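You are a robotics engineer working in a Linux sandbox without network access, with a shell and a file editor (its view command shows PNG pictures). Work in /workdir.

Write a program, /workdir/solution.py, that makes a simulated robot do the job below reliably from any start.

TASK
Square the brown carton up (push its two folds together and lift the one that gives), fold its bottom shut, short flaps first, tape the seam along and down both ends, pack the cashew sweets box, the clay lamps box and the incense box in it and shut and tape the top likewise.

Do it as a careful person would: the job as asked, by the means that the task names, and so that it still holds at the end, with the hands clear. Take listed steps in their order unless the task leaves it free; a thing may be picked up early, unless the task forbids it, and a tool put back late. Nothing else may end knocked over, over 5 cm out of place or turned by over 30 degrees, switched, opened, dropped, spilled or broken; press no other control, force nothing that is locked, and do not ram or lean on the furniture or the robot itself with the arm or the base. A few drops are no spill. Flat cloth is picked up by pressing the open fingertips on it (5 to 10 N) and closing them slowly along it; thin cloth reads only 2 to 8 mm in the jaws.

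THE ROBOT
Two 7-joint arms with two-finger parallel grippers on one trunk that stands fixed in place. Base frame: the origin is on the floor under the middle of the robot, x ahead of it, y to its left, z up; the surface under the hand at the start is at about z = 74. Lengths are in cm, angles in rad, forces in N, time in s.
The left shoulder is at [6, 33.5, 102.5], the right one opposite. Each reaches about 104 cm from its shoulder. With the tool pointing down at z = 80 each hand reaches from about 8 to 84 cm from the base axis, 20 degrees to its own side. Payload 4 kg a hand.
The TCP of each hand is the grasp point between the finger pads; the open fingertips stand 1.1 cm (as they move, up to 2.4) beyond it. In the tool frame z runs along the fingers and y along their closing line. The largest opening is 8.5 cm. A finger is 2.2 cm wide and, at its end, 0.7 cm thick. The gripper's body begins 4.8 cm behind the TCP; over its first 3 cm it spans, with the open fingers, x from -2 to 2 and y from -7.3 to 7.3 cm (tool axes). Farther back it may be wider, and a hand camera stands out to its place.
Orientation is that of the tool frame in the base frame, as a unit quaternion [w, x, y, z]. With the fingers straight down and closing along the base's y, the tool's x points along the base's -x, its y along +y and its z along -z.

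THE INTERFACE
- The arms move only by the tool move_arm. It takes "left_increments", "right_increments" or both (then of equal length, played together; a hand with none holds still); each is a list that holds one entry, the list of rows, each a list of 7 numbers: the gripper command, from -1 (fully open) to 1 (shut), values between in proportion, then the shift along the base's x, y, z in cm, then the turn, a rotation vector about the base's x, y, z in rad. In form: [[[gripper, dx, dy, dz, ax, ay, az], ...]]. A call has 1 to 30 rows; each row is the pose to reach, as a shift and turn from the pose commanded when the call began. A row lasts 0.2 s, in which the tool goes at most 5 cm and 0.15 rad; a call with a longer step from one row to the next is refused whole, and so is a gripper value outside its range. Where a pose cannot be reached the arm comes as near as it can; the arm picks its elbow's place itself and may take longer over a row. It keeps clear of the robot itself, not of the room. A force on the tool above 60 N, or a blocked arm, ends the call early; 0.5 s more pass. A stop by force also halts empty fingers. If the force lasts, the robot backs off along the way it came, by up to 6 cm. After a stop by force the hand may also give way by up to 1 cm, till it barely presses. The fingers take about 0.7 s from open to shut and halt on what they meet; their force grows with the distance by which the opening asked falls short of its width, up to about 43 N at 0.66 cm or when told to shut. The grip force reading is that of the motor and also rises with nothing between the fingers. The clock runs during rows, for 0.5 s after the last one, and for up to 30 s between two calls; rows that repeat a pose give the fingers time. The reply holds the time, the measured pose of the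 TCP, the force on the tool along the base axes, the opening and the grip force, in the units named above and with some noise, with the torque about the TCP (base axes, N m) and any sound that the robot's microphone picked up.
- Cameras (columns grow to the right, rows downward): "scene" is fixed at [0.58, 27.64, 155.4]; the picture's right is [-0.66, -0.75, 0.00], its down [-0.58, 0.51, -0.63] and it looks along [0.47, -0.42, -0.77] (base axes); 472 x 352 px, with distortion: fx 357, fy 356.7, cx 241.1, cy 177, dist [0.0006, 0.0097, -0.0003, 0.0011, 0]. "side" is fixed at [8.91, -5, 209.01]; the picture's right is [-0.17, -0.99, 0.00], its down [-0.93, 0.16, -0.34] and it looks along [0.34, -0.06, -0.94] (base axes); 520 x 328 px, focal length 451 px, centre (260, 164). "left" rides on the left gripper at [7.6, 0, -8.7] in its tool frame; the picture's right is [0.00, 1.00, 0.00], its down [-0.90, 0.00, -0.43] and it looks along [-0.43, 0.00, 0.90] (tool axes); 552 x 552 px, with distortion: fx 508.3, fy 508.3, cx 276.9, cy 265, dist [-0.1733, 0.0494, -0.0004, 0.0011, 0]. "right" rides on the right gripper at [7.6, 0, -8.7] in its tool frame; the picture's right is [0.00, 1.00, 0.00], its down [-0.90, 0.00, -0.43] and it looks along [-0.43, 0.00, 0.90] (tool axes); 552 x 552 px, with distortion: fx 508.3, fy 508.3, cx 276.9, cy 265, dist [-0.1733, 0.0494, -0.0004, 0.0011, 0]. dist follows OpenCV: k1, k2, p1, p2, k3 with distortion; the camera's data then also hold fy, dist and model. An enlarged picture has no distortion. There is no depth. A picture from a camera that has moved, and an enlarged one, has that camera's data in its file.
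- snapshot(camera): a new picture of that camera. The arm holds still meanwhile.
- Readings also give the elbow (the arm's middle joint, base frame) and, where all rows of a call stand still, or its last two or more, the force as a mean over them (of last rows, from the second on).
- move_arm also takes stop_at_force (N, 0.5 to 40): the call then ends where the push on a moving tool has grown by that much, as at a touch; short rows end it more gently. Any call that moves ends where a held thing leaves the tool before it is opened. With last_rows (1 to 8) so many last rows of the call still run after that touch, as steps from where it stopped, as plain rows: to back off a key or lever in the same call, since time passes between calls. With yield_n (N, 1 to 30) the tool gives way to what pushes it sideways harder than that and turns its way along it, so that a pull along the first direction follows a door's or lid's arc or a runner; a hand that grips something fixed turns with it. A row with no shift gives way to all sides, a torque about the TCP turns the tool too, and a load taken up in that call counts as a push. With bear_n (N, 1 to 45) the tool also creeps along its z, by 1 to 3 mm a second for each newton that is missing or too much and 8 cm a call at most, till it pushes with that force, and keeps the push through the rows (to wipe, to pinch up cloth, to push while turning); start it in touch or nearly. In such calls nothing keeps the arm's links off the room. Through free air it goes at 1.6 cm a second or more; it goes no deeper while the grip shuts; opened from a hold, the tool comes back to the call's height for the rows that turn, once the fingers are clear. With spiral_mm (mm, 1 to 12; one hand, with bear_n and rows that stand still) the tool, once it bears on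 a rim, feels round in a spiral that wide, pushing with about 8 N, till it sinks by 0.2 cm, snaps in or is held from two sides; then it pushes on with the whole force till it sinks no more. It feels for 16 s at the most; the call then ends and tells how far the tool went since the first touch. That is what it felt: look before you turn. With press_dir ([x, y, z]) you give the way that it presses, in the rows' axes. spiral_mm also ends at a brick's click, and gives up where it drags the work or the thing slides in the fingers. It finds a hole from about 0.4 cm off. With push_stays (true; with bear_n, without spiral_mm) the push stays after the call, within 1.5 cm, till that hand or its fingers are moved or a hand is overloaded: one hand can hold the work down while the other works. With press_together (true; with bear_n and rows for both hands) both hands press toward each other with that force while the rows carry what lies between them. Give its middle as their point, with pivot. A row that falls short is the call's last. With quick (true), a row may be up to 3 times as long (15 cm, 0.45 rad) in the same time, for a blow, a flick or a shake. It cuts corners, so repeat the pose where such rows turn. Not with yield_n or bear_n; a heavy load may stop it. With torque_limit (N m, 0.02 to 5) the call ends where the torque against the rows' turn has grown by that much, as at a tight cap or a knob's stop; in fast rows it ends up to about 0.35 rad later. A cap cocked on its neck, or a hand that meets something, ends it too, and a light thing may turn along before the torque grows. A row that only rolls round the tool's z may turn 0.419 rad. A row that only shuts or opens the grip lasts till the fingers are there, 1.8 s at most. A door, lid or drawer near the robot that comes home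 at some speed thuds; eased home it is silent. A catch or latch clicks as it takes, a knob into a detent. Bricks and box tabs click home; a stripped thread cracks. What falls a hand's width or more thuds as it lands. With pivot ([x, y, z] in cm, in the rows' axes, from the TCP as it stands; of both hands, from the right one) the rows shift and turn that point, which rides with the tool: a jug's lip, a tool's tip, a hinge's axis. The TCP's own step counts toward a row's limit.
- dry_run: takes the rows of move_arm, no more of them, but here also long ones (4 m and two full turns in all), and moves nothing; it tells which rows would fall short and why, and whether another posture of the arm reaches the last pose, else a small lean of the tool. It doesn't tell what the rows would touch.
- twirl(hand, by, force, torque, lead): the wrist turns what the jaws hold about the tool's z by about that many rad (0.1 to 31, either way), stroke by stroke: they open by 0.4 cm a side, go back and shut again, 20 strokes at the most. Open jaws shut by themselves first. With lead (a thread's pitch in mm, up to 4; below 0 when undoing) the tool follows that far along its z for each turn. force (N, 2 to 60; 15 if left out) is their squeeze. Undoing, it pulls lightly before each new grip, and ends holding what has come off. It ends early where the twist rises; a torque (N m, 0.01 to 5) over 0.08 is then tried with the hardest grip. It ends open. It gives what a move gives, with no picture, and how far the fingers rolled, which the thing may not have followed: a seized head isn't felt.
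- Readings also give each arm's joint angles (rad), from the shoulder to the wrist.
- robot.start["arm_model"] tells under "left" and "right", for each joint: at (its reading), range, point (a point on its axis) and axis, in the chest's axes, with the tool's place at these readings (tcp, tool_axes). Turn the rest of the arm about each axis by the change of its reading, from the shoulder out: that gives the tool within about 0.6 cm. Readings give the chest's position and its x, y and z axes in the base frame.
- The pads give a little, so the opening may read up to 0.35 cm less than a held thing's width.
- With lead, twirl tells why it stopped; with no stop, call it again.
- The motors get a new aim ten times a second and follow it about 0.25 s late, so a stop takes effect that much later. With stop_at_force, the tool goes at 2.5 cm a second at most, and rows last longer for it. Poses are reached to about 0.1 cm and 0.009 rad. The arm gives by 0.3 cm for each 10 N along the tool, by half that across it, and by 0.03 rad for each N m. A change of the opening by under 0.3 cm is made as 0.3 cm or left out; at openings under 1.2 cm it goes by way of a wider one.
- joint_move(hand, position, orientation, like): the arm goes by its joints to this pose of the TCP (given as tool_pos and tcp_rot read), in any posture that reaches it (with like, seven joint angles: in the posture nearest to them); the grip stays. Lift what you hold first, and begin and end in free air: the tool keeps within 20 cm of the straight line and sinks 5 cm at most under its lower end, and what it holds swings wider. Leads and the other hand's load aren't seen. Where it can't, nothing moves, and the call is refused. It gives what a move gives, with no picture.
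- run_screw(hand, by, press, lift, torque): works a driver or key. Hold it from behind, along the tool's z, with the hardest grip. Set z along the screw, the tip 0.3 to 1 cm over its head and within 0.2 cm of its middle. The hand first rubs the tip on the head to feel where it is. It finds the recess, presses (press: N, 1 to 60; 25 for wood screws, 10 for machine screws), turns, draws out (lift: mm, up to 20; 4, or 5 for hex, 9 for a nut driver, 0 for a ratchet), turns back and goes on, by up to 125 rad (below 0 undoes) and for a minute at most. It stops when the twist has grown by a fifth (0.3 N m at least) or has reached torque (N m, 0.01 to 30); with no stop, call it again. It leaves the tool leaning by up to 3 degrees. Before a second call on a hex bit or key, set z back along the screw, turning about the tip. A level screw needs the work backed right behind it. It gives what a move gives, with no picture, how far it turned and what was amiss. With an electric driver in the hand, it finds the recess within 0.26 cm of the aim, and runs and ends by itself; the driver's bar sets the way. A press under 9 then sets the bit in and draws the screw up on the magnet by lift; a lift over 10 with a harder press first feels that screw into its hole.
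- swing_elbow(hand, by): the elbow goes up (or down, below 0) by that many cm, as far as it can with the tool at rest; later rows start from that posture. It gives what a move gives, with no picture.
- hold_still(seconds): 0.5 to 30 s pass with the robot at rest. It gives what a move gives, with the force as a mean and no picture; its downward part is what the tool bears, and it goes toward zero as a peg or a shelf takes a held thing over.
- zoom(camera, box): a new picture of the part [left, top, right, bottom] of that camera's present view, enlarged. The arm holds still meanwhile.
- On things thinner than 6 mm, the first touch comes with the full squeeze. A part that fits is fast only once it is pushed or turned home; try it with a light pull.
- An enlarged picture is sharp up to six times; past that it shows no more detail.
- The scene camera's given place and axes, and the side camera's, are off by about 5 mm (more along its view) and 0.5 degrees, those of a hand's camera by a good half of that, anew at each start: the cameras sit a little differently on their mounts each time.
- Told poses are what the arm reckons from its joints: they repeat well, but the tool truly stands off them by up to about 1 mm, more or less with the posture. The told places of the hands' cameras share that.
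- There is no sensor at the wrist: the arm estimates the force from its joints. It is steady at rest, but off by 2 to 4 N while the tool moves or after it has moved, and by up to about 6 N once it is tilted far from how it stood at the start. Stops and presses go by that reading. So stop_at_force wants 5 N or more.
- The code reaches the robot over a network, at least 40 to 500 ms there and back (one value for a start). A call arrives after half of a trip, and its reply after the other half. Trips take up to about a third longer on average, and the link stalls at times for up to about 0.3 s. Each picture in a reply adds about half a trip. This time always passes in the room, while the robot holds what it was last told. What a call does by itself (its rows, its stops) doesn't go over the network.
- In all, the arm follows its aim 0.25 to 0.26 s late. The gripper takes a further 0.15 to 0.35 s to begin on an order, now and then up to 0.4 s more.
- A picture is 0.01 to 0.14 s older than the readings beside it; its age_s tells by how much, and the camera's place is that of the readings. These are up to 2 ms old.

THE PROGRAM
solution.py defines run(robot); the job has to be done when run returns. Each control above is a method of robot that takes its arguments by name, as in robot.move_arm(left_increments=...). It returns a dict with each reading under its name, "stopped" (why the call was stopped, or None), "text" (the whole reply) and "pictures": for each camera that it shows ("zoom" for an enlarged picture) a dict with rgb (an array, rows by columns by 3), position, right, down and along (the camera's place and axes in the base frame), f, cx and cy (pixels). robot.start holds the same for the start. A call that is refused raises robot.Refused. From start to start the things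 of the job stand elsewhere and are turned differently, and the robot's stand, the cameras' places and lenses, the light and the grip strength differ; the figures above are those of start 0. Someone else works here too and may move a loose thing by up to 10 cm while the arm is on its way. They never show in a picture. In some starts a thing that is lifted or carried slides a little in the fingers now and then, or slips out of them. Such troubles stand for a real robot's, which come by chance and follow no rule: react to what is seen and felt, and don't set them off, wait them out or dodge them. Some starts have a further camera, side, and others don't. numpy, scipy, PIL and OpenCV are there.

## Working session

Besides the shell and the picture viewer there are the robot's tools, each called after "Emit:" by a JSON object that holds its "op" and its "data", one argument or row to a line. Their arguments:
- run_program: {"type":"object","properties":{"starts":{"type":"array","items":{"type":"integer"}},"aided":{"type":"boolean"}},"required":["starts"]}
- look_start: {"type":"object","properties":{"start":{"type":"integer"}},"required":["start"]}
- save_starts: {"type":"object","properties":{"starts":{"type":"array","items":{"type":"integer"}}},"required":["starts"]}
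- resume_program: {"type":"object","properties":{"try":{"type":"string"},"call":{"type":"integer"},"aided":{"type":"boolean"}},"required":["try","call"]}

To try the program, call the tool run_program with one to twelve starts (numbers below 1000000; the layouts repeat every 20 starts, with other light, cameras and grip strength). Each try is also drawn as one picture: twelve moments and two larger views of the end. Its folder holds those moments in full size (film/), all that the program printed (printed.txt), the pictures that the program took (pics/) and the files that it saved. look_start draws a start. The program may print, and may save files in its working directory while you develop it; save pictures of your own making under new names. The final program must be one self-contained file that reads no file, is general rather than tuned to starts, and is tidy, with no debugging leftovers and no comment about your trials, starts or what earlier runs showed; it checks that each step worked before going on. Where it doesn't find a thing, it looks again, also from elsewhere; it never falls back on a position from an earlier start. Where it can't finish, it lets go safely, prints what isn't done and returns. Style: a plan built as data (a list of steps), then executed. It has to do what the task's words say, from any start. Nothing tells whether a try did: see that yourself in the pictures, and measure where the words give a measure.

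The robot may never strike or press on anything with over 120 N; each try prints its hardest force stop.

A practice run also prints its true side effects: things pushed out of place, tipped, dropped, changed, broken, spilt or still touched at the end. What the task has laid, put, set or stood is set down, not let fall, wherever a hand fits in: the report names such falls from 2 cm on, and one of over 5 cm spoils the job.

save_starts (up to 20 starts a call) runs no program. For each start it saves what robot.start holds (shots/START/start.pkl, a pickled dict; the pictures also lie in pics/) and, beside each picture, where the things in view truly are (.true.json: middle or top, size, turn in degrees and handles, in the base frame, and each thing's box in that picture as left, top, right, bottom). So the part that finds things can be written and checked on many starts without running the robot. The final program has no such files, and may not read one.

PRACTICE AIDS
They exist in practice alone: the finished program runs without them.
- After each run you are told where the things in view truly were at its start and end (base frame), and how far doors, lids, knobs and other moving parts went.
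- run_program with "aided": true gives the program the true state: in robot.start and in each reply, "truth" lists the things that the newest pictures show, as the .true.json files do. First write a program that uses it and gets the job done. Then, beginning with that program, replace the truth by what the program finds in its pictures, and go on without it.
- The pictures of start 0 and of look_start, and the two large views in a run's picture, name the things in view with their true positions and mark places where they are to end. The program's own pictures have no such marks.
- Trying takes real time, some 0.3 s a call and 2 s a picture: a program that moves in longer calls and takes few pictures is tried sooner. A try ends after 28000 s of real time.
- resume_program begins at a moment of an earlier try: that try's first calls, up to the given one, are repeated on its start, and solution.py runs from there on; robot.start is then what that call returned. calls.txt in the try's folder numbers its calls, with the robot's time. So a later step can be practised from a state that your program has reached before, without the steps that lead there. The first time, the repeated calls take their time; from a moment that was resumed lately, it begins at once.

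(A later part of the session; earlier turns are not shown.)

```bash
cd /workdir && wc -l dev/src/*.py && cat dev/src/a_base.py dev/src/b_vision.py
```

```text
  203 dev/src/a_base.py
  157 dev/src/b_vision.py
  106 dev/src/c_arms.py
  141 dev/src/d_job.py
  166 dev/src/e_boxes.py
  203 dev/src/f_carton.py
  155 dev/src/g_tape.py
   82 dev/src/h_plan.py
 1213 total
"""Square a flat carton up, shut and tape its bottom, pack three boxes, shut and tape its top.

Lengths are in cm, angles in degrees and forces in N. A thing's own frame has its origin on the
table under its middle; the carton's has x across its seam and y along it, toward the left hand.
"""
import re
from dataclasses import dataclass, replace
from functools import partial
from itertools import product
from typing import Callable

import cv2
import numpy as np
from scipy.spatial.transform import Rotation

X, Y, Z = np.eye(3)
TABLE = 74.0
SIDES = {"left": 1, "right": -1}
OPEN, SHUT = 8.5, 0.0


class Trouble(Exception):
    """A step did not go as it should."""


# ---------------------------------------------------------------- geometry

def vec(*values):
    return np.array(values, float)


def unit(vector):
    return np.asarray(vector, float) / np.linalg.norm(vector)


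def rot(axis, angle):
    return Rotation.from_rotvec(np.radians(angle) * axis).as_matrix()


def turn_between(start, end):
    return Rotation.from_matrix(end @ start.T).as_rotvec()


def wrapped(angle, period=360):
    return (angle + period / 2) % period - period / 2


def sweep(start, end, step=5.0):
    """Evenly spaced values after start, up to and with end."""
    return np.linspace(start, end, max(1, int(np.ceil(abs(end - start) / step))) + 1)[1:]


DOWN = np.column_stack([X, -Y, -Z])


def finger_length(opening):
    return np.interp(opening, [0, 2, 4, 6, 7.5, OPEN], [2.4, 2.4, 2.22, 1.87, 1.46, 1.1])


@dataclass(frozen=True)
class Aim:
    """A pose of a hand's TCP, with the opening of its fingers."""
    at: np.ndarray
    axes: np.ndarray
    opening: float

    @property
    def tip(self):
        return self.at + finger_length(self.opening) * self.axes[:, 2]

    def shifted(self, by):
        return replace(self, at=self.at + by)

    def opened(self, opening):
        return replace(self, opening=opening)


@dataclass(frozen=True)
class Place:
    """Where a thing stands on the table and how it is turned."""
    x: float
    y: float
    turn: float = 0.0

    @property
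    def origin(self):
        return vec(self.x, self.y, TABLE)

    @property
    def axes(self):
        return rot(Z, self.turn)

    def world(self, points):
        return self.origin + np.asarray(points, float) @ self.axes.T

    def local(self, points):
        return (points - self.origin) @ self.axes

    def aim(self, tip, axes, opening=SHUT):
        """The aim that has the fingertips at a point of this frame."""
        return Aim(self.world(tip - finger_length(opening) * axes[:, 2]), self.axes @ axes, opening)

    def distance(self, other):
        return np.hypot(self.x - other.x, self.y - other.y)

    def way_to(self, other):
        start, end = vec(self.x, self.y, self.turn), vec(other.x, other.y, other.turn)
        share = 5.0 / max(5.0, abs(other.turn - self.turn))
        return [Place(*(start + part * (end - start))) for part in sweep(0, 1, share)]


# ---------------------------------------------------------------- the things

CARD = 0.35
END, FLANK = 12.2, 8.68                # from the carton's middle to its short and its long walls
SHORT_HINGE, LONG_HINGE = 4.7, 5.05    # from the middle of the walls to the flaps' hinges
FLAP = 8.5
FOLD = 20.5                            # from the middle of the flat carton to its folds
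END_WALL = 17.0

BOXES = {"cashew sweets box": (13.0, 5.6, 3.4),
         "clay lamps box": (13.5, 5.2, 3.8),
         "incense box": (15.0, 4.2, 2.4)}

# Hue, half its range and least saturation, once the table is made grey.
COLOURS = {"carton": (36.5, 9, 0.25),
           "tape gun": (4, 9, 0.3),
           "cashew sweets box": (339, 15, 0.13),
           "clay lamps box": (220, 22, 0.2),
           "incense box": (122, 38, 0.17)}

# The tape gun's frame: x from the handle to the roller, y toward the blade, z along the roll.
GUN_ROLLER, ROLLER_RADIUS = vec(14.15, -5.05, 2.9), 1.2
GUN_GRIP = vec(-5.0, -1.7, 3.2)


def block(xs, ys, zs):
    return np.array(list(product(xs, ys, zs)), float)


def disc(x, y, z, radius):
    angles = np.radians(np.arange(0, 360, 12))
    return vec(x, y, z) + radius * np.column_stack([np.cos(angles), np.sin(angles), 0 * angles])


def box_block(size):
    length, width, height = size
    return block((-length / 2, length / 2), (-width / 2, width / 2), (0, height))


GUN_HUB = disc(3.6, 0.85, 5.45, 3.55)
GUN_HANDLE = block((-15.3, -1.9), (-2.8, -0.6), (1.6, 4.8))
FLAT_CARTON = block((-13.5, 13.5), (0.15 - FOLD, FOLD - 0.15), (0.3, 1.0))


@dataclass(frozen=True)
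class Posture:
    """How the squared carton rests; its flaps that count are those up, or those ahead when it lies."""
    tilt: float
    depth: float    # from the middle of the walls to the other end

    @property
    def waist(self):
        return FLANK + CARD / 2 if self.tilt else self.depth

    @property
    def top(self):
        return self.waist + LONG_HINGE + CARD / 2

    def shape(self, values):
        """Convex parts for x, y, turn, skew and the folds of the left, right, far and near flap."""
        skew, outer = np.radians(values[3]), CARD / 2
        parts = [block((-FLANK - outer, FLANK + outer), (-END - outer, END + outer), (-self.depth, SHORT_HINGE + outer))]
        for out, fold in zip((Y, -Y, X, -X), values[4:]):
            half = (END if out[0] else FLANK) - 0.45
            flap = block((-half, half), (0, FLAP), (-outer, outer))
            parts.append(hinge(out) + flap @ [np.cross(Z, out), *flap_axes(out, fold)])
        pose = np.array([[np.cos(skew), -np.sin(skew), 0], Y, Z]) @ rot(Y, self.tilt).T
        return [Place(*values[:3]).world(part @ pose + self.waist * Z) for part in parts]


TUBE = Posture(90, LONG_HINGE + FLAP)
BOTTOM_UP = Posture(0, LONG_HINGE + FLAP)
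ON_ITS_SIDE = Posture(90, LONG_HINGE + CARD / 2)
UPRIGHT = Posture(0, LONG_HINGE + CARD / 2)


def hinge(out):
    """The middle of the hinge on the wall that faces out, from the middle of the walls."""
    return FLANK * out + LONG_HINGE * Z if out[0] else END * out + SHORT_HINGE * Z


def flap_axes(out, fold):
    """The direction from a flap's hinge to its edge, and the way its outer face looks."""
    sin, cos = np.sin(np.radians(fold)), np.cos(np.radians(fold))
    return cos * Z - sin * out, cos * out + sin * Z


def standing(parts):
    """The shape of a rigid thing, as a function of its x, y and turn."""
    return lambda values: [Place(*values).world(part) for part in parts]


# ---------------------------------------------------------------- seeing

CAMERA_AT = vec(7.6, 0, -8.7)
CAMERA_AXES = np.column_stack([Y, unit([-0.9, 0, -0.43]), unit([-0.43, 0, 0.9])])
PAD_OUTLINE = [(1.28, -2.5), (1.28, 0.65), (0.98, 0.95), (-0.62, 0.95), (-0.92, 0.65), (-0.92, -2.5)]


def looking(eye, target, up=X):
    """The aim that has a hand's camera at eye, looking at target."""
    along = unit(target - eye)
    right = unit(np.cross(along, up))
    axes = np.column_stack([right, np.cross(along, right), along]) @ CAMERA_AXES.T
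    return Aim(eye - axes @ CAMERA_AT, axes, OPEN)


def table_colour(picture):
    """The colour of the grey table, which fills most of a picture taken from high above it."""
    rgb = cv2.blur(picture["rgb"].astype(np.float32), (5, 5))[::4, ::4].reshape(-1, 3) + 1
    rgb = rgb[rgb.sum(1) > 0.6 * np.median(rgb.sum(1))]
    tint = rgb / rgb.sum(1, keepdims=True)
    return np.median(rgb[abs(tint - np.median(tint, axis=0)).sum(1) < 0.05], axis=0)


class View:
    """A hand camera's picture, freed of distortion, colour cast and the error of its mount."""

    def __init__(self, picture, grey, mount):
        self.axes = np.column_stack([picture["right"], picture["down"], picture["along"]])
        self.eye = picture["position"] + self.axes @ mount
        self.focal, self.centre = 0.95 * picture["f"], vec(picture["cx"], picture["cy"]) - 0.5
        lens, plain = (np.array([[fx, 0, self.centre[0]], [0, fy, self.centre[1]], [0, 0, 1]])
                       for fx, fy in ((picture["f"], picture.get("fy", picture["f"])), (self.focal,) * 2))
        rgb = cv2.undistort(picture["rgb"], lens, np.array(picture.get("dist", [0.0] * 5)), None, plain)
        self.rgb = cv2.GaussianBlur(rgb.astype(np.float32), (0, 0), 1.0) / grey
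        hue, saturation, value = cv2.split(cv2.cvtColor(self.rgb, cv2.COLOR_RGB2HSV))
        tinted = saturation * value > 0.05
        self.masks = {"fingers": (value < 0.5) & ~tinted}
        for name, (middle, half, least) in COLOURS.items():
            mask = (abs(wrapped(hue - middle)) < half) & (saturation > least) & tinted
            mask = cv2.medianBlur(mask.astype(np.uint8), 3)
            self.masks[name] = cv2.morphologyEx(mask, cv2.MORPH_CLOSE, np.ones((13 if name in BOXES else 5,) * 2))

    def pixels(self, points):
        seen = (points - self.eye) @ self.axes
        return self.centre + self.focal * seen[..., :2] / np.maximum(seen[..., 2:], 1.0)

    def on_level(self, pixels, height):
        rays = np.column_stack([(pixels - self.centre) / self.focal, np.ones(len(pixels))]) @ self.axes.T
        return self.eye + rays * (TABLE + height - self.eye[2]) / np.minimum(rays[:, 2:], -0.05)

    def blobs(self, name, height, least_area, gap):
        """Middle and long axis of the largest patches of a colour, joined over gaps of so many cm."""
        scale = self.focal / (self.eye[2] - TABLE - height)
        mask = cv2.morphologyEx(self.masks[name], cv2.MORPH_OPEN, np.ones((3, 3)))
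        _, labels = cv2.connectedComponents(cv2.dilate(mask, np.ones((1 + int(gap * scale),) * 2)))
        labels *= mask
        areas = np.bincount(labels.ravel())[1:] / scale ** 2
        for label in np.argsort(-areas)[:3]:
            if areas[label] > least_area:
                points = self.on_level(np.argwhere(labels == label + 1)[:, ::-1], height)[:, :2]
                axis = np.linalg.eigh(np.cov(points.T))[1][:, 1]
                yield (*points.mean(0), np.degrees(np.arctan2(axis[1], axis[0])))

    def outline(self, parts):
        """Points on the outline of convex parts, as weights of their corners, with outward normals."""
        corners = self.pixels(np.vstack(parts))
        covered = np.zeros(self.rgb.shape[:2], np.uint8)
        pick, first, weights, normals = np.eye(len(corners)), 0, [], []
        for part in parts:
            own = corners[first:first + len(part)].astype(np.float32)
            hull = first + cv2.convexHull(own, returnPoints=False)[:, 0]
            first += len(part)
            cv2.fillConvexPoly(covered, corners[hull].round().astype(np.int32), 1)
            for start, end in zip(hull, np.roll(hull, -1)):
                edge = corners[end] - corners[start]
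                count = min(round(np.linalg.norm(edge) / 7), 80)
                for share in (np.arange(count) + 0.5) / max(count, 1):
                    weights.append((1 - share) * pick[start] + share * pick[end])
                    normals.append(edge[::-1] * (1, -1) / np.hypot(*edge))
        weights, normals = np.reshape(weights, (-1, len(corners))), np.reshape(normals, (-1, 2))
        points = weights @ corners
        inside = ((points > 10) & (points < np.array(covered.shape[::-1]) - 10)).all(1)
        keep = inside & (sample(covered, points + 2.5 * normals) < 0.5)
        return weights[keep], normals[keep]

    def edges(self, name, points, normals, reach):
        """How far out from each point a colour ends, whether it does, and whether a finger hides it."""
        depth = 4 + reach // 3
        steps = np.arange(-reach - depth, reach + depth) + 0.5
        lines = points[:, None] + steps[:, None] * normals[:, None]
        sums = np.pad(np.cumsum(sample(self.masks[name], lines), axis=1), ((0, 0), (1, 0)))
        means = (sums[:, depth:] - sums[:, :-depth]) / depth
        offsets = np.arange(-reach, reach + 1)
        strength = means[:, :-depth] - 1.5 * means[:, depth:] - 0.1 * abs(offsets) / reach
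        found = strength.max(1) > 0.3
        hidden = ~found & (sample(self.masks["fingers"], points - 3 * normals) > 0.5)
        return offsets[strength.argmax(1)], found, hidden


def sample(image, pixels):
    """The image's values at pixels, zero outside it."""
    columns, rows = np.moveaxis(np.round(pixels).astype(int), -1, 0)
    padded = np.pad(image, ((1, 1), (1, 1)) + ((0, 0),) * (image.ndim - 2))
    return padded[np.clip(rows + 1, 0, image.shape[0] + 1), np.clip(columns + 1, 0, image.shape[1] + 1)]


def fit(views, name, shape, guess, spread):
    """Adjust a shape's values till its outline lies on a colour's; also gives the share that does."""
    guess, spread = np.array(guess, float), np.array(spread, float)
    values = guess.copy()
    for reach in (30, 20, 12, 8, 5, 5):
        parts = shape(values)
        nudged = [np.vstack(shape(values + nudge)) for nudge in np.diag(spread / 100)]
        slopes, gaps, visible = [], [], 0
        for view in views:
            weights, normals = view.outline(parts)
            points = weights @ view.pixels(np.vstack(parts))
            gap, found, hidden = view.edges(name, points, normals, reach)
            moved = [((weights @ view.pixels(corners) - points) * normals).sum(1) for corners in nudged]
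            slopes.append(100 * np.column_stack(moved)[found])
            gaps.append(gap[found])
            visible += (~hidden).sum()
        slopes, gaps = np.vstack(slopes), np.concatenate(gaps)
        if len(gaps) < 10:
            return values, 0.0
        change = np.zeros(len(values))
        for slack in np.geomspace(reach, 1 + reach / 8, 5):
            trust = 0.1 / (1 + ((gaps - slopes @ change) / slack) ** 2)
            change = np.linalg.solve(slopes.T * trust @ slopes + np.eye(len(values)),
                                     slopes.T * trust @ gaps + (guess - values) / spread)
        values = values + change * spread
    return values, (abs(gaps - slopes @ change) < 3.5).sum() / visible


def best_fit(views, name, shape, guesses, spread):
    fits = [fit(views, name, shape, guess, spread) for guess in guesses]
    return max(fits, key=lambda result: result[1], default=(None, 0.0))


def mount_error(view, hand):
    """How far the camera sits from its told place, in its own axes, judged by the open finger pads."""
    pads = [np.array([(x, side * OPEN / 2, z) for x, z in PAD_OUTLINE]) @ hand.axes.T + hand.at for side in (1, -1)]
    shift, match = fit([view], "fingers", lambda by: [pad - view.axes @ by for pad in pads], [0] * 3, [0.5] * 3)
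    return shift if match > 0.4 else np.zeros(3)


def first_edge(view, start, outward, length):
    """How far from start the first long straight edge crosses the table's plane, or the view ends."""
    steps, across = np.arange(0, length, 0.25), np.arange(-16, 16, 0.25)
    grid = start + steps[:, None, None] * outward + across[:, None] * np.cross(Z, outward)
    shade = np.log(cv2.blur(sample(view.rgb, view.pixels(grid)), (9, 3)) + 0.05)
    change = shade[4:] - shade[:-4]
    strength = np.percentile(abs(change[..., 1]) + 2 * abs(change[..., 0] - change[..., 2]), 20, axis=1)
    strong = np.flatnonzero(strength > 0.05)
    return steps[strong[0] + 4] if len(strong) else length
```

```bash
cd /workdir && cat dev/src/c_arms.py dev/src/d_job.py
```

```text
# ---------------------------------------------------------------- moving

FAST, STEADY, SLOW, CREEP = 23.0, 11.0, 4.0, 1.6    # cm a second
ROW_TIME, ROW_TURN, MOST_ROWS = 0.2, 0.14, 30
SIDE_STIFFNESS, DOWN_STIFFNESS = 15.0, 22.0         # N for each cm that a hand is held back


class Arms:
    """Both arms, driven by absolute aims."""

    def __init__(self, robot):
        self.robot, self.reading = robot, robot.start
        self.aims = {hand: self.pose(hand).opened(OPEN) for hand in SIDES}
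        self.holding = dict.fromkeys(SIDES)
        self.sounds = []

    def pose(self, hand):
        axes = Rotation.from_quat(np.roll(self.reading[hand + "_tcp_rot"], -1)).as_matrix()
        return Aim(vec(*self.reading[hand + "_tool_pos"]), axes, self.reading[hand + "_width"])

    def force(self, hand):
        return vec(*self.reading[hand + "_contact_force"])

    def squeeze(self, leftward):
        """How hard the two hands press toward each other."""
        return (self.force("left") - self.force("right")) @ leftward / 2

    def wait(self, seconds):
        self._note(self.robot.hold_still(seconds=seconds))

    def move(self, speed=FAST, **ways):
        """Take the named hands through their lists of aims, together."""
        count = max(map(len, ways.values()))
        stages = [{hand: way[min(k, len(way) - 1)] for hand, way in ways.items()} for k in range(count)]
        while stages:
            rows = self._rows(stages, speed)
            stages = rows[self._play(rows[:MOST_ROWS]):]

    def move_both(self, speed, way):
        """The same, with each hand's aims given as a function of its side."""
        self.move(speed, **{hand: way(side) for hand, side in SIDES.items()})

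    def shift(self, speed, **shifts):
        self.move(speed, **{hand: [self.aims[hand].shifted(by)] for hand, by in shifts.items()})

    def grip(self, hand, opening):
        self.move(**{hand: [self.aims[hand].opened(opening)]})

    def touch(self, force=7.0, **shifts):
        """Shift the named hands till one of them meets something; tells whether one did."""
        starts = dict(self.aims)
        goals = {hand: starts[hand].shifted(by) for hand, by in shifts.items()}
        length = max(np.linalg.norm(by) for by in shifts.values())
        self._play(self._rows([goals], max(2.5, length / 5)), stop_at_force=force)
        if "as much as was asked" not in (self.reading["stopped"] or ""):
            return False
        for hand, by in shifts.items():
            self.aims[hand] = starts[hand].shifted((self.pose(hand).at - starts[hand].at) @ unit(by) * unit(by))
        return True

    def _rows(self, stages, speed):
        rows, last = [], self.aims
        for stage in stages:
            legs = {hand: (aim.at - last[hand].at, turn_between(last[hand].axes, aim.axes))
                    for hand, aim in stage.items()}
            count = max(max(np.linalg.norm(shift) / (speed * ROW_TIME), np.linalg.norm(turn) / ROW_TURN, 1)
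                        for shift, turn in legs.values())
            for part in sweep(0, 1, 1.001 / count):
                rows.append({hand: Aim(last[hand].at + part * shift,
                                       Rotation.from_rotvec(part * turn).as_matrix() @ last[hand].axes,
                                       stage[hand].opening) for hand, (shift, turn) in legs.items()})
            last = stage
        return rows

    def _play(self, rows, **options):
        """Run rows as one call; gives how many of them are done."""
        for hand in rows[0]:
            start = self.aims[hand]
            options[hand + "_increments"] = [[
                [float(value) for value in (np.clip(1 - 2 * aim.opening / OPEN, -1, 1), *(aim.at - start.at),
                                            *turn_between(start.axes, aim.axes))]
                for aim in (row[hand] for row in rows)]]
        self._note(self.robot.move_arm(**options))
        self.aims.update(rows[-1])
        stop, text = self.reading["stopped"] or "", self.reading["text"]
        if "now the measured one" in text:
            self.aims = {hand: self.pose(hand).opened(aim.opening) for hand, aim in self.aims.items()}
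        lost = re.search(r"row (\d+) \((\w+) hand\): the held thing left", text)
        if lost and self.holding[lost[2]]:
            thing, self.holding[lost[2]] = self.holding[lost[2]], None
            raise Trouble(f"the {thing} slipped out of the fingers")
        if lost:
            return int(lost[1]) - 1
        if stop and "as much as was asked" not in stop:
            raise Trouble(stop)
        for hand in re.findall(r"(\w+) hand out of reach", text):
            if np.linalg.norm(self.pose(hand).at - self.aims[hand].at) > 2.0 and not stop:
                raise Trouble(f"the {hand} hand cannot reach")
        return len(rows)

    def _note(self, reading):
        self.reading = reading
        for line in re.findall(r"heard: (.*)", reading["text"]):
            self.sounds += re.findall(r"\w+", line)


# ---------------------------------------------------------------- what is known of the work

PLACE_SPREAD = (5, 5, 20)
BOX_SPOTS = [Place(52, 16), Place(42, 8), Place(60, 6), Place(50, 28), Place(48, -8)]
GUN_SPOTS = [Place(48, -55), Place(58, -62), Place(40, -62), Place(52, -42)]
CARTON_SPOTS = [Place(48, -20), Place(54, -12), Place(42, -12), Place(50, -28)]


def overlook(place, side, apart=20):
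    return looking(place.origin + vec(3, side * apart, 54), place.origin + 14 * Z)


def above(place, height):
    return looking(place.origin + height * Z, place.origin, place.axes[:, 0])


@dataclass(frozen=True)
class Box:
    place: Place
    size: tuple

    def corners(self, margin=0.0):
        length, width, _ = self.size
        return self.place.world(box_block((length + 2 * margin, width + 2 * margin, 0)))[[0, 2, 6, 4], :2]

    def nears(self, other, margin):
        return cv2.intersectConvexConvex(np.float32(self.corners(margin)), np.float32(other.corners()))[0] > 0


class Job:
    """The robot, and what it has seen of the table and the things on it."""

    def __init__(self, robot):
        self.robot, self.arms, self.cameras = robot, Arms(robot), {}
        self.near_edge = self.left_edge = self.site = self.tape_site = None
        self.carton = self.posture = self.skew = self.folds = None
        self.gun = self.gun_home = self.gun_grip = None
        self.boxes, self.tape_laid = {}, False

    def view(self, hand):
        picture = self.robot.snapshot(camera=hand)["pictures"][hand]
        if hand not in self.cameras:
            grey = table_colour(picture)
            self.cameras[hand] = grey, mount_error(View(picture, grey, np.zeros(3)), self.arms.pose(hand))
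        return View(picture, *self.cameras[hand])

    def views_from(self, **aims):
        if any(np.linalg.norm(aim.at - self.arms.aims[hand].at) > 2.5 for hand, aim in aims.items()):
            self.arms.move(**{hand: [aim] for hand, aim in aims.items()})
        return [self.view(hand) for hand in aims]

    def carton_views(self):
        """Views of the carton by the free hands: where it was last, then from other spots."""
        hands = [hand for hand in SIDES if not self.arms.holding[hand]]
        for spot in filter(None, [self.carton] + CARTON_SPOTS):
            yield self.views_from(**{hand: overlook(spot, SIDES[hand]) for hand in hands})

    def see_flat_carton(self):
        for views in self.carton_views():
            guesses = [(x, y, turn + 90) for x, y, turn in views[0].blobs("carton", 1, 300, 1)]
            values, match = best_fit(views, "carton", standing([FLAT_CARTON]), guesses, PLACE_SPREAD)
            if match > 0.7:
                ways_round = [Place(*values[:2], wrapped(values[2] + half)) for half in (0, 180)]
                self.carton = min(ways_round, key=lambda place: slit_brightness(views, place))
                return
        raise Trouble("the flat carton is not to be seen")

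    def see_carton(self, posture, folds):
        """Find the squared carton, which should rest in this posture with its flaps about so."""
        for views in self.carton_views():
            spots = [(self.carton.x, self.carton.y)]
            spots += [blob[:2] for blob in views[0].blobs("carton", 1.3 * posture.waist, 200, 1)]
            guesses = [(*spot, self.carton.turn, 0, *folds) for spot in spots]
            spread = (*PLACE_SPREAD, 2 if any(folds) else 15, *(20 if fold else 3 for fold in folds))
            values, match = best_fit(views, "carton", posture.shape, guesses, spread)
            if match > 0.6:
                self.carton, self.posture, self.skew, self.folds = Place(*values[:3]), posture, values[3], values[4:]
                return views
        raise Trouble("the carton does not rest as it should")

    def find_box(self, name, views, floor=0.0):
        """Look for a box in these views, lying flat or on its long side."""
        length, width, height = BOXES[name]
        guesses = list(views[0].blobs(name, floor + height, 12, 1.5))
        fits = {size: best_fit(views, name, standing([box_block(size) + floor * Z]), guesses, PLACE_SPREAD)
                for size in ((length, width, height), (length, height, width))}
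        size = max(fits, key=lambda size: fits[size][1] + 0.15 * (size[1] == width))
        values, match = fits[size]
        if match > 0.55:
            self.boxes[name] = Box(Place(*values[:2], wrapped(values[2] + 20, 180) - 20), size)
        return match > 0.55

    def see_boxes(self, names):
        missing = set(names)
        for spot in BOX_SPOTS:
            views = self.views_from(left=above(spot, 62))
            missing = {name for name in missing if not self.find_box(name, views)}
            if not missing:
                return views[0]
        raise Trouble(f"not to be seen: {', '.join(sorted(missing))}")

    def find_gun(self, views):
        guesses = [(x, y, turn + half) for x, y, turn in views[0].blobs("tape gun", 5, 25, 4) for half in (0, 180)]
        values, match = best_fit(views, "tape gun", standing([GUN_HUB, GUN_HANDLE]), guesses, PLACE_SPREAD)
        if match > 0.7:
            self.gun = Place(*values[:2], wrapped(values[2]))
        return match > 0.7

    def see_gun(self):
        for spot in GUN_SPOTS:
            views = self.views_from(right=above(spot, 56))
            if self.find_gun(views):
                return views[0]
        raise Trouble("the tape gun is not to be seen")


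def slit_brightness(views, place):
    """How bright the flat carton is where the slits between its upper flaps should be."""
    grid = block(np.r_[-12:-6:0.5, 6:12:0.5], FOLD - END_WALL + np.arange(-1, 1.1, 0.1), [1.0]).reshape(24, -1, 3)
    return sum(sample(view.rgb[..., 0], view.pixels(place.world(grid))).min(1).mean() for view in views)


def survey(job):
    """Find the things and the table's edges, and choose where to work."""
    arms, ways = job.arms, {}
    for (hand, side), first in zip(SIDES.items(), (above(BOX_SPOTS[0], 62), above(GUN_SPOTS[0], 56))):
        model = job.robot.start["arm_model"][hand]
        unwound = rot(vec(*model["axis"][6]), -np.degrees(model["at"][6]) / 2) @ np.transpose(model["tool_axes"])
        ways[hand] = [Aim(vec(45, side * 30, TABLE + 40), unwound, OPEN), first]
    arms.move(**ways)
    view = job.see_boxes(BOXES)
    leftmost = max(box.corners()[:, 1].max() for box in job.boxes.values())
    job.left_edge = leftmost + first_edge(view, vec(view.eye[0] + 8, leftmost, TABLE), Y, 30)
    view = job.see_gun()
    job.near_edge = job.gun.x - first_edge(view, vec(job.gun.x, view.eye[1], TABLE), -X, 40)
    job.gun_home = job.gun
    job.see_flat_carton()
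    job.site = Place(np.clip(45, job.near_edge + 13, job.near_edge + 20), max(-10, job.gun.y + 43))
    job.tape_site = Place(np.clip(40, job.near_edge + 11, job.near_edge + 19), max(-22, job.gun.y + 28), -60)
```

```bash
cd /workdir && cat dev/src/e_boxes.py dev/src/f_carton.py
```

```text
# ---------------------------------------------------------------- the boxes

LEFT_SHOULDER, HAND_LENGTH, EASY_REACH = vec(6, 33.5, 102.5), 31.0, (30.0, 66.0)
GRIP_BEHIND = 2.1     # a box is held so far behind its middle that hand and camera fit between the flaps
CARRY_HEIGHT = 4.6
FLOOR = 2 * CARD


def wrist_distance(aim):
    return np.linalg.norm(aim.at - HAND_LENGTH * aim.axes[:, 2] - LEFT_SHOULDER)


def box_grip(box, lean=0.0):
    """The aim of the left hand with its fingers open round a box."""
    _, width, height = box.size
    return box.place.aim(vec(-GRIP_BEHIND, 0, max(1.0, height - 2.3)), rot(Y, -lean) @ DOWN, width + 1.8)


def is_handy(job, name, box):
    """Whether a box is clear of the work and of the other boxes, and within easy reach."""
    (near, right), (far, _) = box.corners().min(0), box.corners().max(0)
    in_the_way = right < job.site.y + 27 and near < job.site.x + 17 and far > job.site.x - 17
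    crowded = any(box.nears(other, 3.0) for key, other in job.boxes.items() if key != name)
    reachable = EASY_REACH[0] < wrist_distance(box_grip(box)) < EASY_REACH[1]
    return reachable and right > job.site.y + 19 and not in_the_way and not crowded


def free_place(job, name):
    """The nearest place where a box would be handy, with room to spare."""
    box = job.boxes[name]
    roomy = (box.size[0] + 2.5, box.size[1] + 2.5, box.size[2])
    places = [Place(*values) for values in product(np.arange(job.near_edge, 70, 1.5),
                                                   np.arange(job.site.y + 20, 42, 1.5), (0, -90))]
    for place in sorted(places, key=box.place.distance):
        corners = Box(place, roomy).corners()
        on_table = corners[:, 0].min() > job.near_edge and corners[:, 1].max() < job.left_edge - 1
        reach = wrist_distance(box_grip(Box(place, roomy)))
        if on_table and EASY_REACH[0] + 2 < reach < EASY_REACH[1] - 2 and is_handy(job, name, Box(place, roomy)):
            return place
    return None


def take_box(job, name):
    """Grip a box with the left hand after a close look; gives the lean of the hand."""
    arms = job.arms
    for _ in range(4):
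        box = job.boxes[name]
        lean = min((0, 15, -15, 30, -30, 45),
                   key=lambda lean: max(wrist_distance(box_grip(box, lean).shifted(10 * Z)), EASY_REACH[1] + 3))
        eye = box.place.world(rot(Y, -max(lean - 15, 0) if lean >= 0 else 25 - lean) @ (24 * Z))
        aim = looking(eye, box.place.origin + 2 * Z, box.place.axes[:, 0])
        arms.move(left=[aim.shifted(max(0, min(12, arms.aims["left"].at[2] - aim.at[2])) * Z), aim])
        if not job.find_box(name, [job.view("left")]):
            job.see_boxes([name])
        elif job.boxes[name].place.distance(box.place) < 2:
            break
    else:
        raise Trouble(f"the {name} is not where it was seen")
    box = job.boxes[name] = replace(job.boxes[name], place=replace(
        job.boxes[name].place, turn=box.place.turn + wrapped(job.boxes[name].place.turn - box.place.turn, 180)))
    grip = box_grip(box, lean)
    arms.move(left=[grip.shifted(6 * Z), grip.shifted(3 * Z)])
    if arms.touch(left=-3 * Z) and arms.aims["left"].at[2] > grip.at[2] + 0.8:
        raise Trouble(f"the fingers met something above the {name}")
    arms.grip("left", box.size[1] - 0.5)
    if arms.pose("left").opening < box.size[1] - 0.42:
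        arms.grip("left", grip.opening)
        raise Trouble(f"the {name} is not between the fingers")
    arms.holding["left"] = name
    return lean


def set_down(job, hand, drop, opening):
    """Lower what a hand holds till it stands, and let go of it."""
    arms = job.arms
    arms.touch(6.0, **{hand: -drop * Z})
    arms.holding[hand] = None
    arms.grip(hand, opening)


def clear_site(job):
    """Move the boxes that are in the way, or hard to get at, to free places on the left."""
    arms = job.arms
    arms.move(right=[overlook(job.site, -1, 34)])
    for _ in BOXES:
        goals = {name: free_place(job, name) for name, box in job.boxes.items() if not is_handy(job, name, box)}
        names = [name for name in goals if goals[name]]
        if not names:
            return
        name = max(names, key=lambda name: (finger_room(job, name), job.boxes[name].place.y))
        lean = take_box(job, name)
        goal = Box(goals[name], job.boxes[name].size)
        held = arms.aims["left"]
        there = box_grip(goal, lean).opened(held.opening)
        arms.move(STEADY, left=[held.shifted(CARRY_HEIGHT * Z), there.shifted(CARRY_HEIGHT * Z), there.shifted(1.5 * Z)])
        set_down(job, "left", 2.0, OPEN)
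        job.boxes[name] = goal
        arms.shift(FAST, left=8 * Z)


def finger_room(job, name):
    """Whether the open fingers fit between a box and its neighbours."""
    box = job.boxes[name]
    fingers = Box(Place(*box.place.world(-GRIP_BEHIND * X)[:2], box.place.turn), (2.2, box.size[1] + 4.4, 0))
    return not any(fingers.nears(other, 0.3) for key, other in job.boxes.items() if key != name)


def site_is_clear(job):
    job.see_boxes(BOXES)
    return all(is_handy(job, name, box) for name, box in job.boxes.items())


def pack(job, name, slot):
    """Set a box down across the carton's floor, so far left of its middle."""
    arms = job.arms
    arms.move(right=[overlook(job.site, -1, 34)])
    lean = take_box(job, name)
    held, size = arms.aims["left"], job.boxes[name].size
    goal = Box(Place(*job.carton.world(slot * Y)[:2], job.carton.turn), size)
    there = box_grip(goal, lean).opened(held.opening)
    over = UPRIGHT.top + FLAP + 2.0
    arms.move(STEADY, left=[held.shifted(over * Z), there.shifted(over * Z)])
    arms.touch(6.0, left=-over * Z)
    if arms.aims["left"].at[2] > there.at[2] + FLOOR + 1.6:
        raise Trouble(f"the {name} does not go down into the carton")
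    arms.holding["left"] = None
    arms.grip("left", size[1] + 0.9)
    arms.shift(STEADY, left=(over + 2) * Z)


def look_inside(job):
    return job.views_from(left=above(job.carton, 46), right=overlook(job.site, -1, 34))


def is_packed(job, name):
    if job.find_box(name, look_inside(job), FLOOR):
        corners = np.column_stack([job.boxes[name].corners(), [TABLE] * 4])
        if (abs(job.carton.local(corners)[:, :2]) < (FLANK + 0.5, END + 0.5)).all():
            return True
    job.see_boxes([name])
    return False


def packed_faces(job, names):
    """Where along the carton the inner sides of two packed boxes are."""
    middles = {name: job.carton.local(job.boxes[name].place.origin)[1] for name in names}
    return sorted(middle - np.sign(middle) * job.boxes[name].size[1] / 2 for name, middle in middles.items())


def make_room(job, names):
    """Open the fingers between two packed boxes, which slides them toward the ends."""
    arms = job.arms
    between = job.carton.aim(vec(-1.7, np.mean(packed_faces(job, names)), FLOOR + 1.6), DOWN)
    arms.move(left=[between.shifted(21 * Z)] * 3)
    arms.move(STEADY, left=[between.shifted(5 * Z)])
    arms.touch(10.0, left=-5 * Z)
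    arms.move(left=[arms.aims["left"].opened(opening) for opening in sweep(1.0, 6.0, 0.5)])
    arms.grip("left", 5.0)
    arms.shift(STEADY, left=21 * Z)


def has_room(job, names):
    views = look_inside(job)
    return all(job.find_box(name, views, FLOOR) for name in names) and min(map(abs, packed_faces(job, names))) > 3.6


# ---------------------------------------------------------------- the carton

UNFOLDED, TENTED, CLOSED = (0, 0, 0, 0), (88, 88, 50, 50), (90, 90, 90, 90)
OVERFOLD = 131.0      # the walls spring back to square from about here


def outward(side, lean):
    """A hand leaning out to its own side, with its camera on the outside."""
    return rot(X, -side * lean) @ rot(Z, side * 90) @ DOWN


def flat_site(job):
    return Place(job.site.x, job.site.y + END - FOLD)


def lay_straight(job):
    """Slide the flat carton to the work site under two fingertips."""
    arms = job.arms
    job.see_flat_carton()
    start = job.carton
    goal = replace(flat_site(job), turn=start.turn - np.clip(start.turn, -90, 90))
    spot = 10 * rot(Z, -(start.turn + goal.turn) / 2) @ Y

    def on(place, side, height):
        return Place(*place.world(side * spot)[:2]).aim(height * Z, rot(X, -side * 15) @ DOWN)

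    arms.move_both(FAST, lambda side: [on(start, side, 10), on(start, side, 2.2)])
    for hand in SIDES:
        if not arms.touch(**{hand: -2.5 * Z}):
            raise Trouble("the fingertips do not meet the flat carton")
    heights = {side: arms.pose(hand).tip[2] - TABLE - 7 / DOWN_STIFFNESS for hand, side in SIDES.items()}
    arms.move_both(STEADY / 2, lambda side: [on(place, side, heights[side])
                                             for place in [start, start] + start.way_to(goal) + [goal]])
    arms.move_both(STEADY, lambda side: [on(goal, side, 6)])
    job.carton = goal


def lies_straight(job):
    job.see_flat_carton()
    return job.carton.distance(flat_site(job)) < 1.8 and abs(job.carton.turn) < 4


def square_up(job):
    """Push the two folds together, lift the right one and swing it over past square."""
    arms, flat = job.arms, job.carton
    left = flat.axes[:, 1]
    arms.move_both(FAST, lambda side: [flat.aim(vec(0, side * (FOLD + 1.9), height), DOWN) for height in (12, 1.8)])
    if not arms.touch(left=-2.6 * Z, right=-2.6 * Z) or arms.pose("left").tip[2] > TABLE + 0.5:
        raise Trouble("the fingertips do not reach the table beside the folds")
    arms.shift(SLOW, left=0.3 * Z, right=0.3 * Z)
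    rest = arms.pose("right").at[2]

    def squeeze_to(force):
        for _ in range(8):
            if arms.squeeze(left) > force - 3:
                return np.linalg.norm(arms.pose("left").tip - arms.pose("right").tip)
            push = min((force - arms.squeeze(left)) / SIDE_STIFFNESS, 1.0)
            arms.shift(CREEP, left=-push * left, right=push * left)
        raise Trouble("the folds are not between the hands")

    span = squeeze_to(28)
    arms.shift(CREEP, right=3.0 * Z + 0.3 * left)
    if not any(squeeze_to(force) < span - 0.2 - 0.012 * (force - 28) for force in (28, 36, 43, 50)):
        raise Trouble("the right fold does not give")

    start = np.degrees(np.arcsin((arms.pose("right").at[2] - rest + 0.6) / END_WALL))
    holds = {hand: (flat.local(arms.pose(hand).tip), flat.local(arms.aims[hand].tip)) for hand in SIDES}

    def eased(hand, angle, preload):
        measured, aimed = holds[hand]
        return aimed + np.interp(angle, [start, start + 12], [0, 1]) * (measured + preload - aimed)

    def pushing(angle):
        preload = vec(0, np.interp(angle, [90, 115], [0.45, 0.15]), np.interp(angle, [50, 100], [-0.1, -0.45]))
        swing = END_WALL * (rot(X, -angle) - rot(X, -start)) @ -Y
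        return flat.aim(eased("right", angle, preload) + swing, DOWN)

    def stopping(angle, away=np.zeros(3)):
        share = np.interp(angle, [25, 70], [0, 1])
        return flat.aim(eased("left", angle, -0.35 * Y) + 0.55 * share * Z + away, rot(X, -55 * share) @ DOWN)

    rising = sweep(start, 100, 4)
    arms.move(STEADY, left=[stopping(angle) for angle in rising], right=[pushing(angle) for angle in rising])
    arms.move(left=[stopping(70, 3 * Y + Z), stopping(50, 9 * Y + 10 * Z), stopping(35, 14 * Y + 22 * Z)])
    arms.move(STEADY, right=[pushing(angle) for angle in sweep(100, OVERFOLD, 3)])
    arms.wait(8)
    arms.move(STEADY, right=[pushing(angle).shifted(np.interp(angle, [110, OVERFOLD], [0.8, 0]) * Z)
                             for angle in sweep(OVERFOLD, 70, 4)])
    arms.shift(FAST, right=8 * Z - 3 * left)
    job.carton = Place(*flat.world((FOLD - END) * Y)[:2], flat.turn)


def is_square(job):
    job.see_carton(TUBE, UNFOLDED)
    return abs(job.skew) < 8


def clamp(job, hold, leftward):
    """Bring both hands in on two opposite walls; hold(side, gap) gives their aims. Gives the gap reached."""
    arms, gap = job.arms, -0.5
    for _ in range(3):
        arms.move_both(SLOW, lambda side: [hold(side, gap)])
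        if abs(arms.squeeze(leftward) - 10) < 3:
            return gap
        gap -= (10 - arms.squeeze(leftward)) / SIDE_STIFFNESS
    raise Trouble("the carton is not between the hands")


def tumble(job, posture, way):
    """Hold the carton by its short walls and roll it a quarter turn, away from the robot or toward it."""
    arms, start = job.arms, job.carton
    back = np.interp(start.x, [38, 51], [-15, -45])
    first = back if way > 0 else back + 90
    offset = 1.3 * X if posture == UPRIGHT else np.zeros(3)

    def hold(side, gap, height=job.posture.waist, angle=0.0):
        share = angle / 90
        place = Place(*((1 - share) * vec(start.x, start.y, start.turn) + share * vec(job.site.x, job.site.y, 0)))
        tip = rot(Y, way * angle) @ offset + vec(0, side * (END + 0.7 + gap), height)
        return place.aim(tip, rot(Y, first + way * angle) @ outward(side, 55), 4.0)

    arms.move_both(FAST, lambda side: [hold(side, 7, 26), hold(side, 2)])
    gap = clamp(job, hold, start.axes[:, 1])
    high = np.hypot(TUBE.depth, TUBE.waist) + 1.2
    arms.move_both(STEADY, lambda side: [hold(side, gap, high, angle) for angle in [0, *sweep(0, 90, 6)]]
                   + [hold(side, gap, posture.waist + 1.0, 90)])
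    arms.touch(5.0, left=-1.8 * Z, right=-1.8 * Z)
    arms.shift(SLOW, left=2 * Y, right=-2 * Y)
    arms.move_both(FAST, lambda side: [hold(side, 7, 26, 90)])
    job.carton = job.site


def rests(job, posture, folds=UNFOLDED):
    job.see_carton(posture, folds)
    return job.carton.distance(job.site) < 5


def fold_flaps(job):
    """Fold both short flaps, keep them down with the left hand, then fold and crease the long ones."""
    arms, carton = job.arms, job.carton
    waist = job.posture.waist * Z

    def on_flap(out, fold, radius, off):
        along, face = flap_axes(out, fold)
        return waist + hinge(out) + radius * along + (CARD / 2 + off) * face

    def straddling(fold, radius=6.0, away=np.zeros(3)):
        tip = on_flap(Y, fold, radius, 0.1) - OPEN / 2 * Y + away
        return carton.aim(tip, rot(Y, -13) @ DOWN, OPEN)

    def pushing(side, out, fold, away=np.zeros(3)):
        axes = outward(side, 35)
        thickness = abs(flap_axes(out, fold)[1] @ axes[:, :2]) @ (0.95, 0.7)
        tip = on_flap(out, fold, 6.5, thickness) + side * 7 * Y if out[0] else on_flap(out, fold, 5.5, thickness)
        return carton.aim(tip + away, axes)

    arms.move(left=[straddling(0, away=3 * Y + 8 * Z), straddling(0, away=2 * Y)],
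              right=[pushing(-1, -Y, 0, 8 * Z - 5 * Y), pushing(-1, -Y, 0, -2 * Y)])
    folds = [0, *sweep(0, 88, 7)]
    arms.move(STEADY, left=[straddling(fold) for fold in folds] + [straddling(88), straddling(88, END - OPEN / 2)],
              right=[pushing(-1, -Y, fold) for fold in folds + [100]])
    arms.move(SLOW, left=[straddling(95, END - OPEN / 2)])
    arms.move(right=[pushing(-1, -Y, 100, 6 * Z - 8 * Y), pushing(-1, X, 0, -10 * Y - 8 * X),
                     pushing(-1, X, 0, 2 * X - 10 * Y), pushing(-1, X, 0, 2 * X)])
    arms.move(STEADY, right=[pushing(-1, X, fold) for fold in [0, *sweep(0, 65, 6)]])
    arms.move(STEADY, left=[straddling(95, END - OPEN / 2, rot(Y, -13) @ (5 * Z))])
    arms.move(left=[straddling(95, END - OPEN / 2, vec(-2, 2, 12)), pushing(1, -X, 0, 6 * Z - 2 * X),
                    pushing(1, -X, 0, -2 * X)],
              right=[pushing(-1, X, fold) for fold in (70, 80, 89)])
    arms.move(STEADY, left=[pushing(1, -X, fold) for fold in [0, *sweep(0, 90, 6)]])
    arms.move_both(SLOW, lambda side: [pushing(side, -side * X, 91)])
    arms.wait(7)
    arms.move_both(STEADY, lambda side: [pushing(side, -side * X, fold) for fold in sweep(90, 30, 10)]
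                   + [pushing(side, -side * X, 30, 5 * Z + side * 3 * Y)])


def flaps_are_folded(job):
    job.see_carton(job.posture, TENTED)
    return min(job.folds) > 30


def swivel(job, to_tape):
    """Hold the carton by its long walls and turn it to the taping site, or back to the work site."""
    arms, start = job.arms, job.carton
    goal = job.tape_site if to_tape else job.site

    def hold(side, gap, lift=0.0, place=start):
        tip = vec(-side * (FLANK + 1.15 + gap), 0, job.posture.waist + 1.0 + lift)
        return place.aim(tip, rot(Y, -side * 12) @ rot(X, -side * 20) @ DOWN, 6.0)

    arms.move_both(FAST, lambda side: [hold(side, 2.5, 14), hold(side, 2)])
    gap = clamp(job, hold, -start.axes[:, 0])
    arms.move_both(STEADY, lambda side: [hold(side, gap, 0.9, place) for place in [start] + start.way_to(goal)])
    arms.move_both(SLOW, lambda side: [hold(side, gap, 0, goal)] * 2 + [hold(side, 2, 0, goal)])
    arms.move_both(FAST, lambda side: [hold(side, 2.5, 14, goal)])
    job.carton = goal


def is_ready_to_tape(job):
    return flaps_are_folded(job) and job.carton.distance(job.tape_site) < 3 \
        and abs(job.carton.turn - job.tape_site.turn) < 8
```

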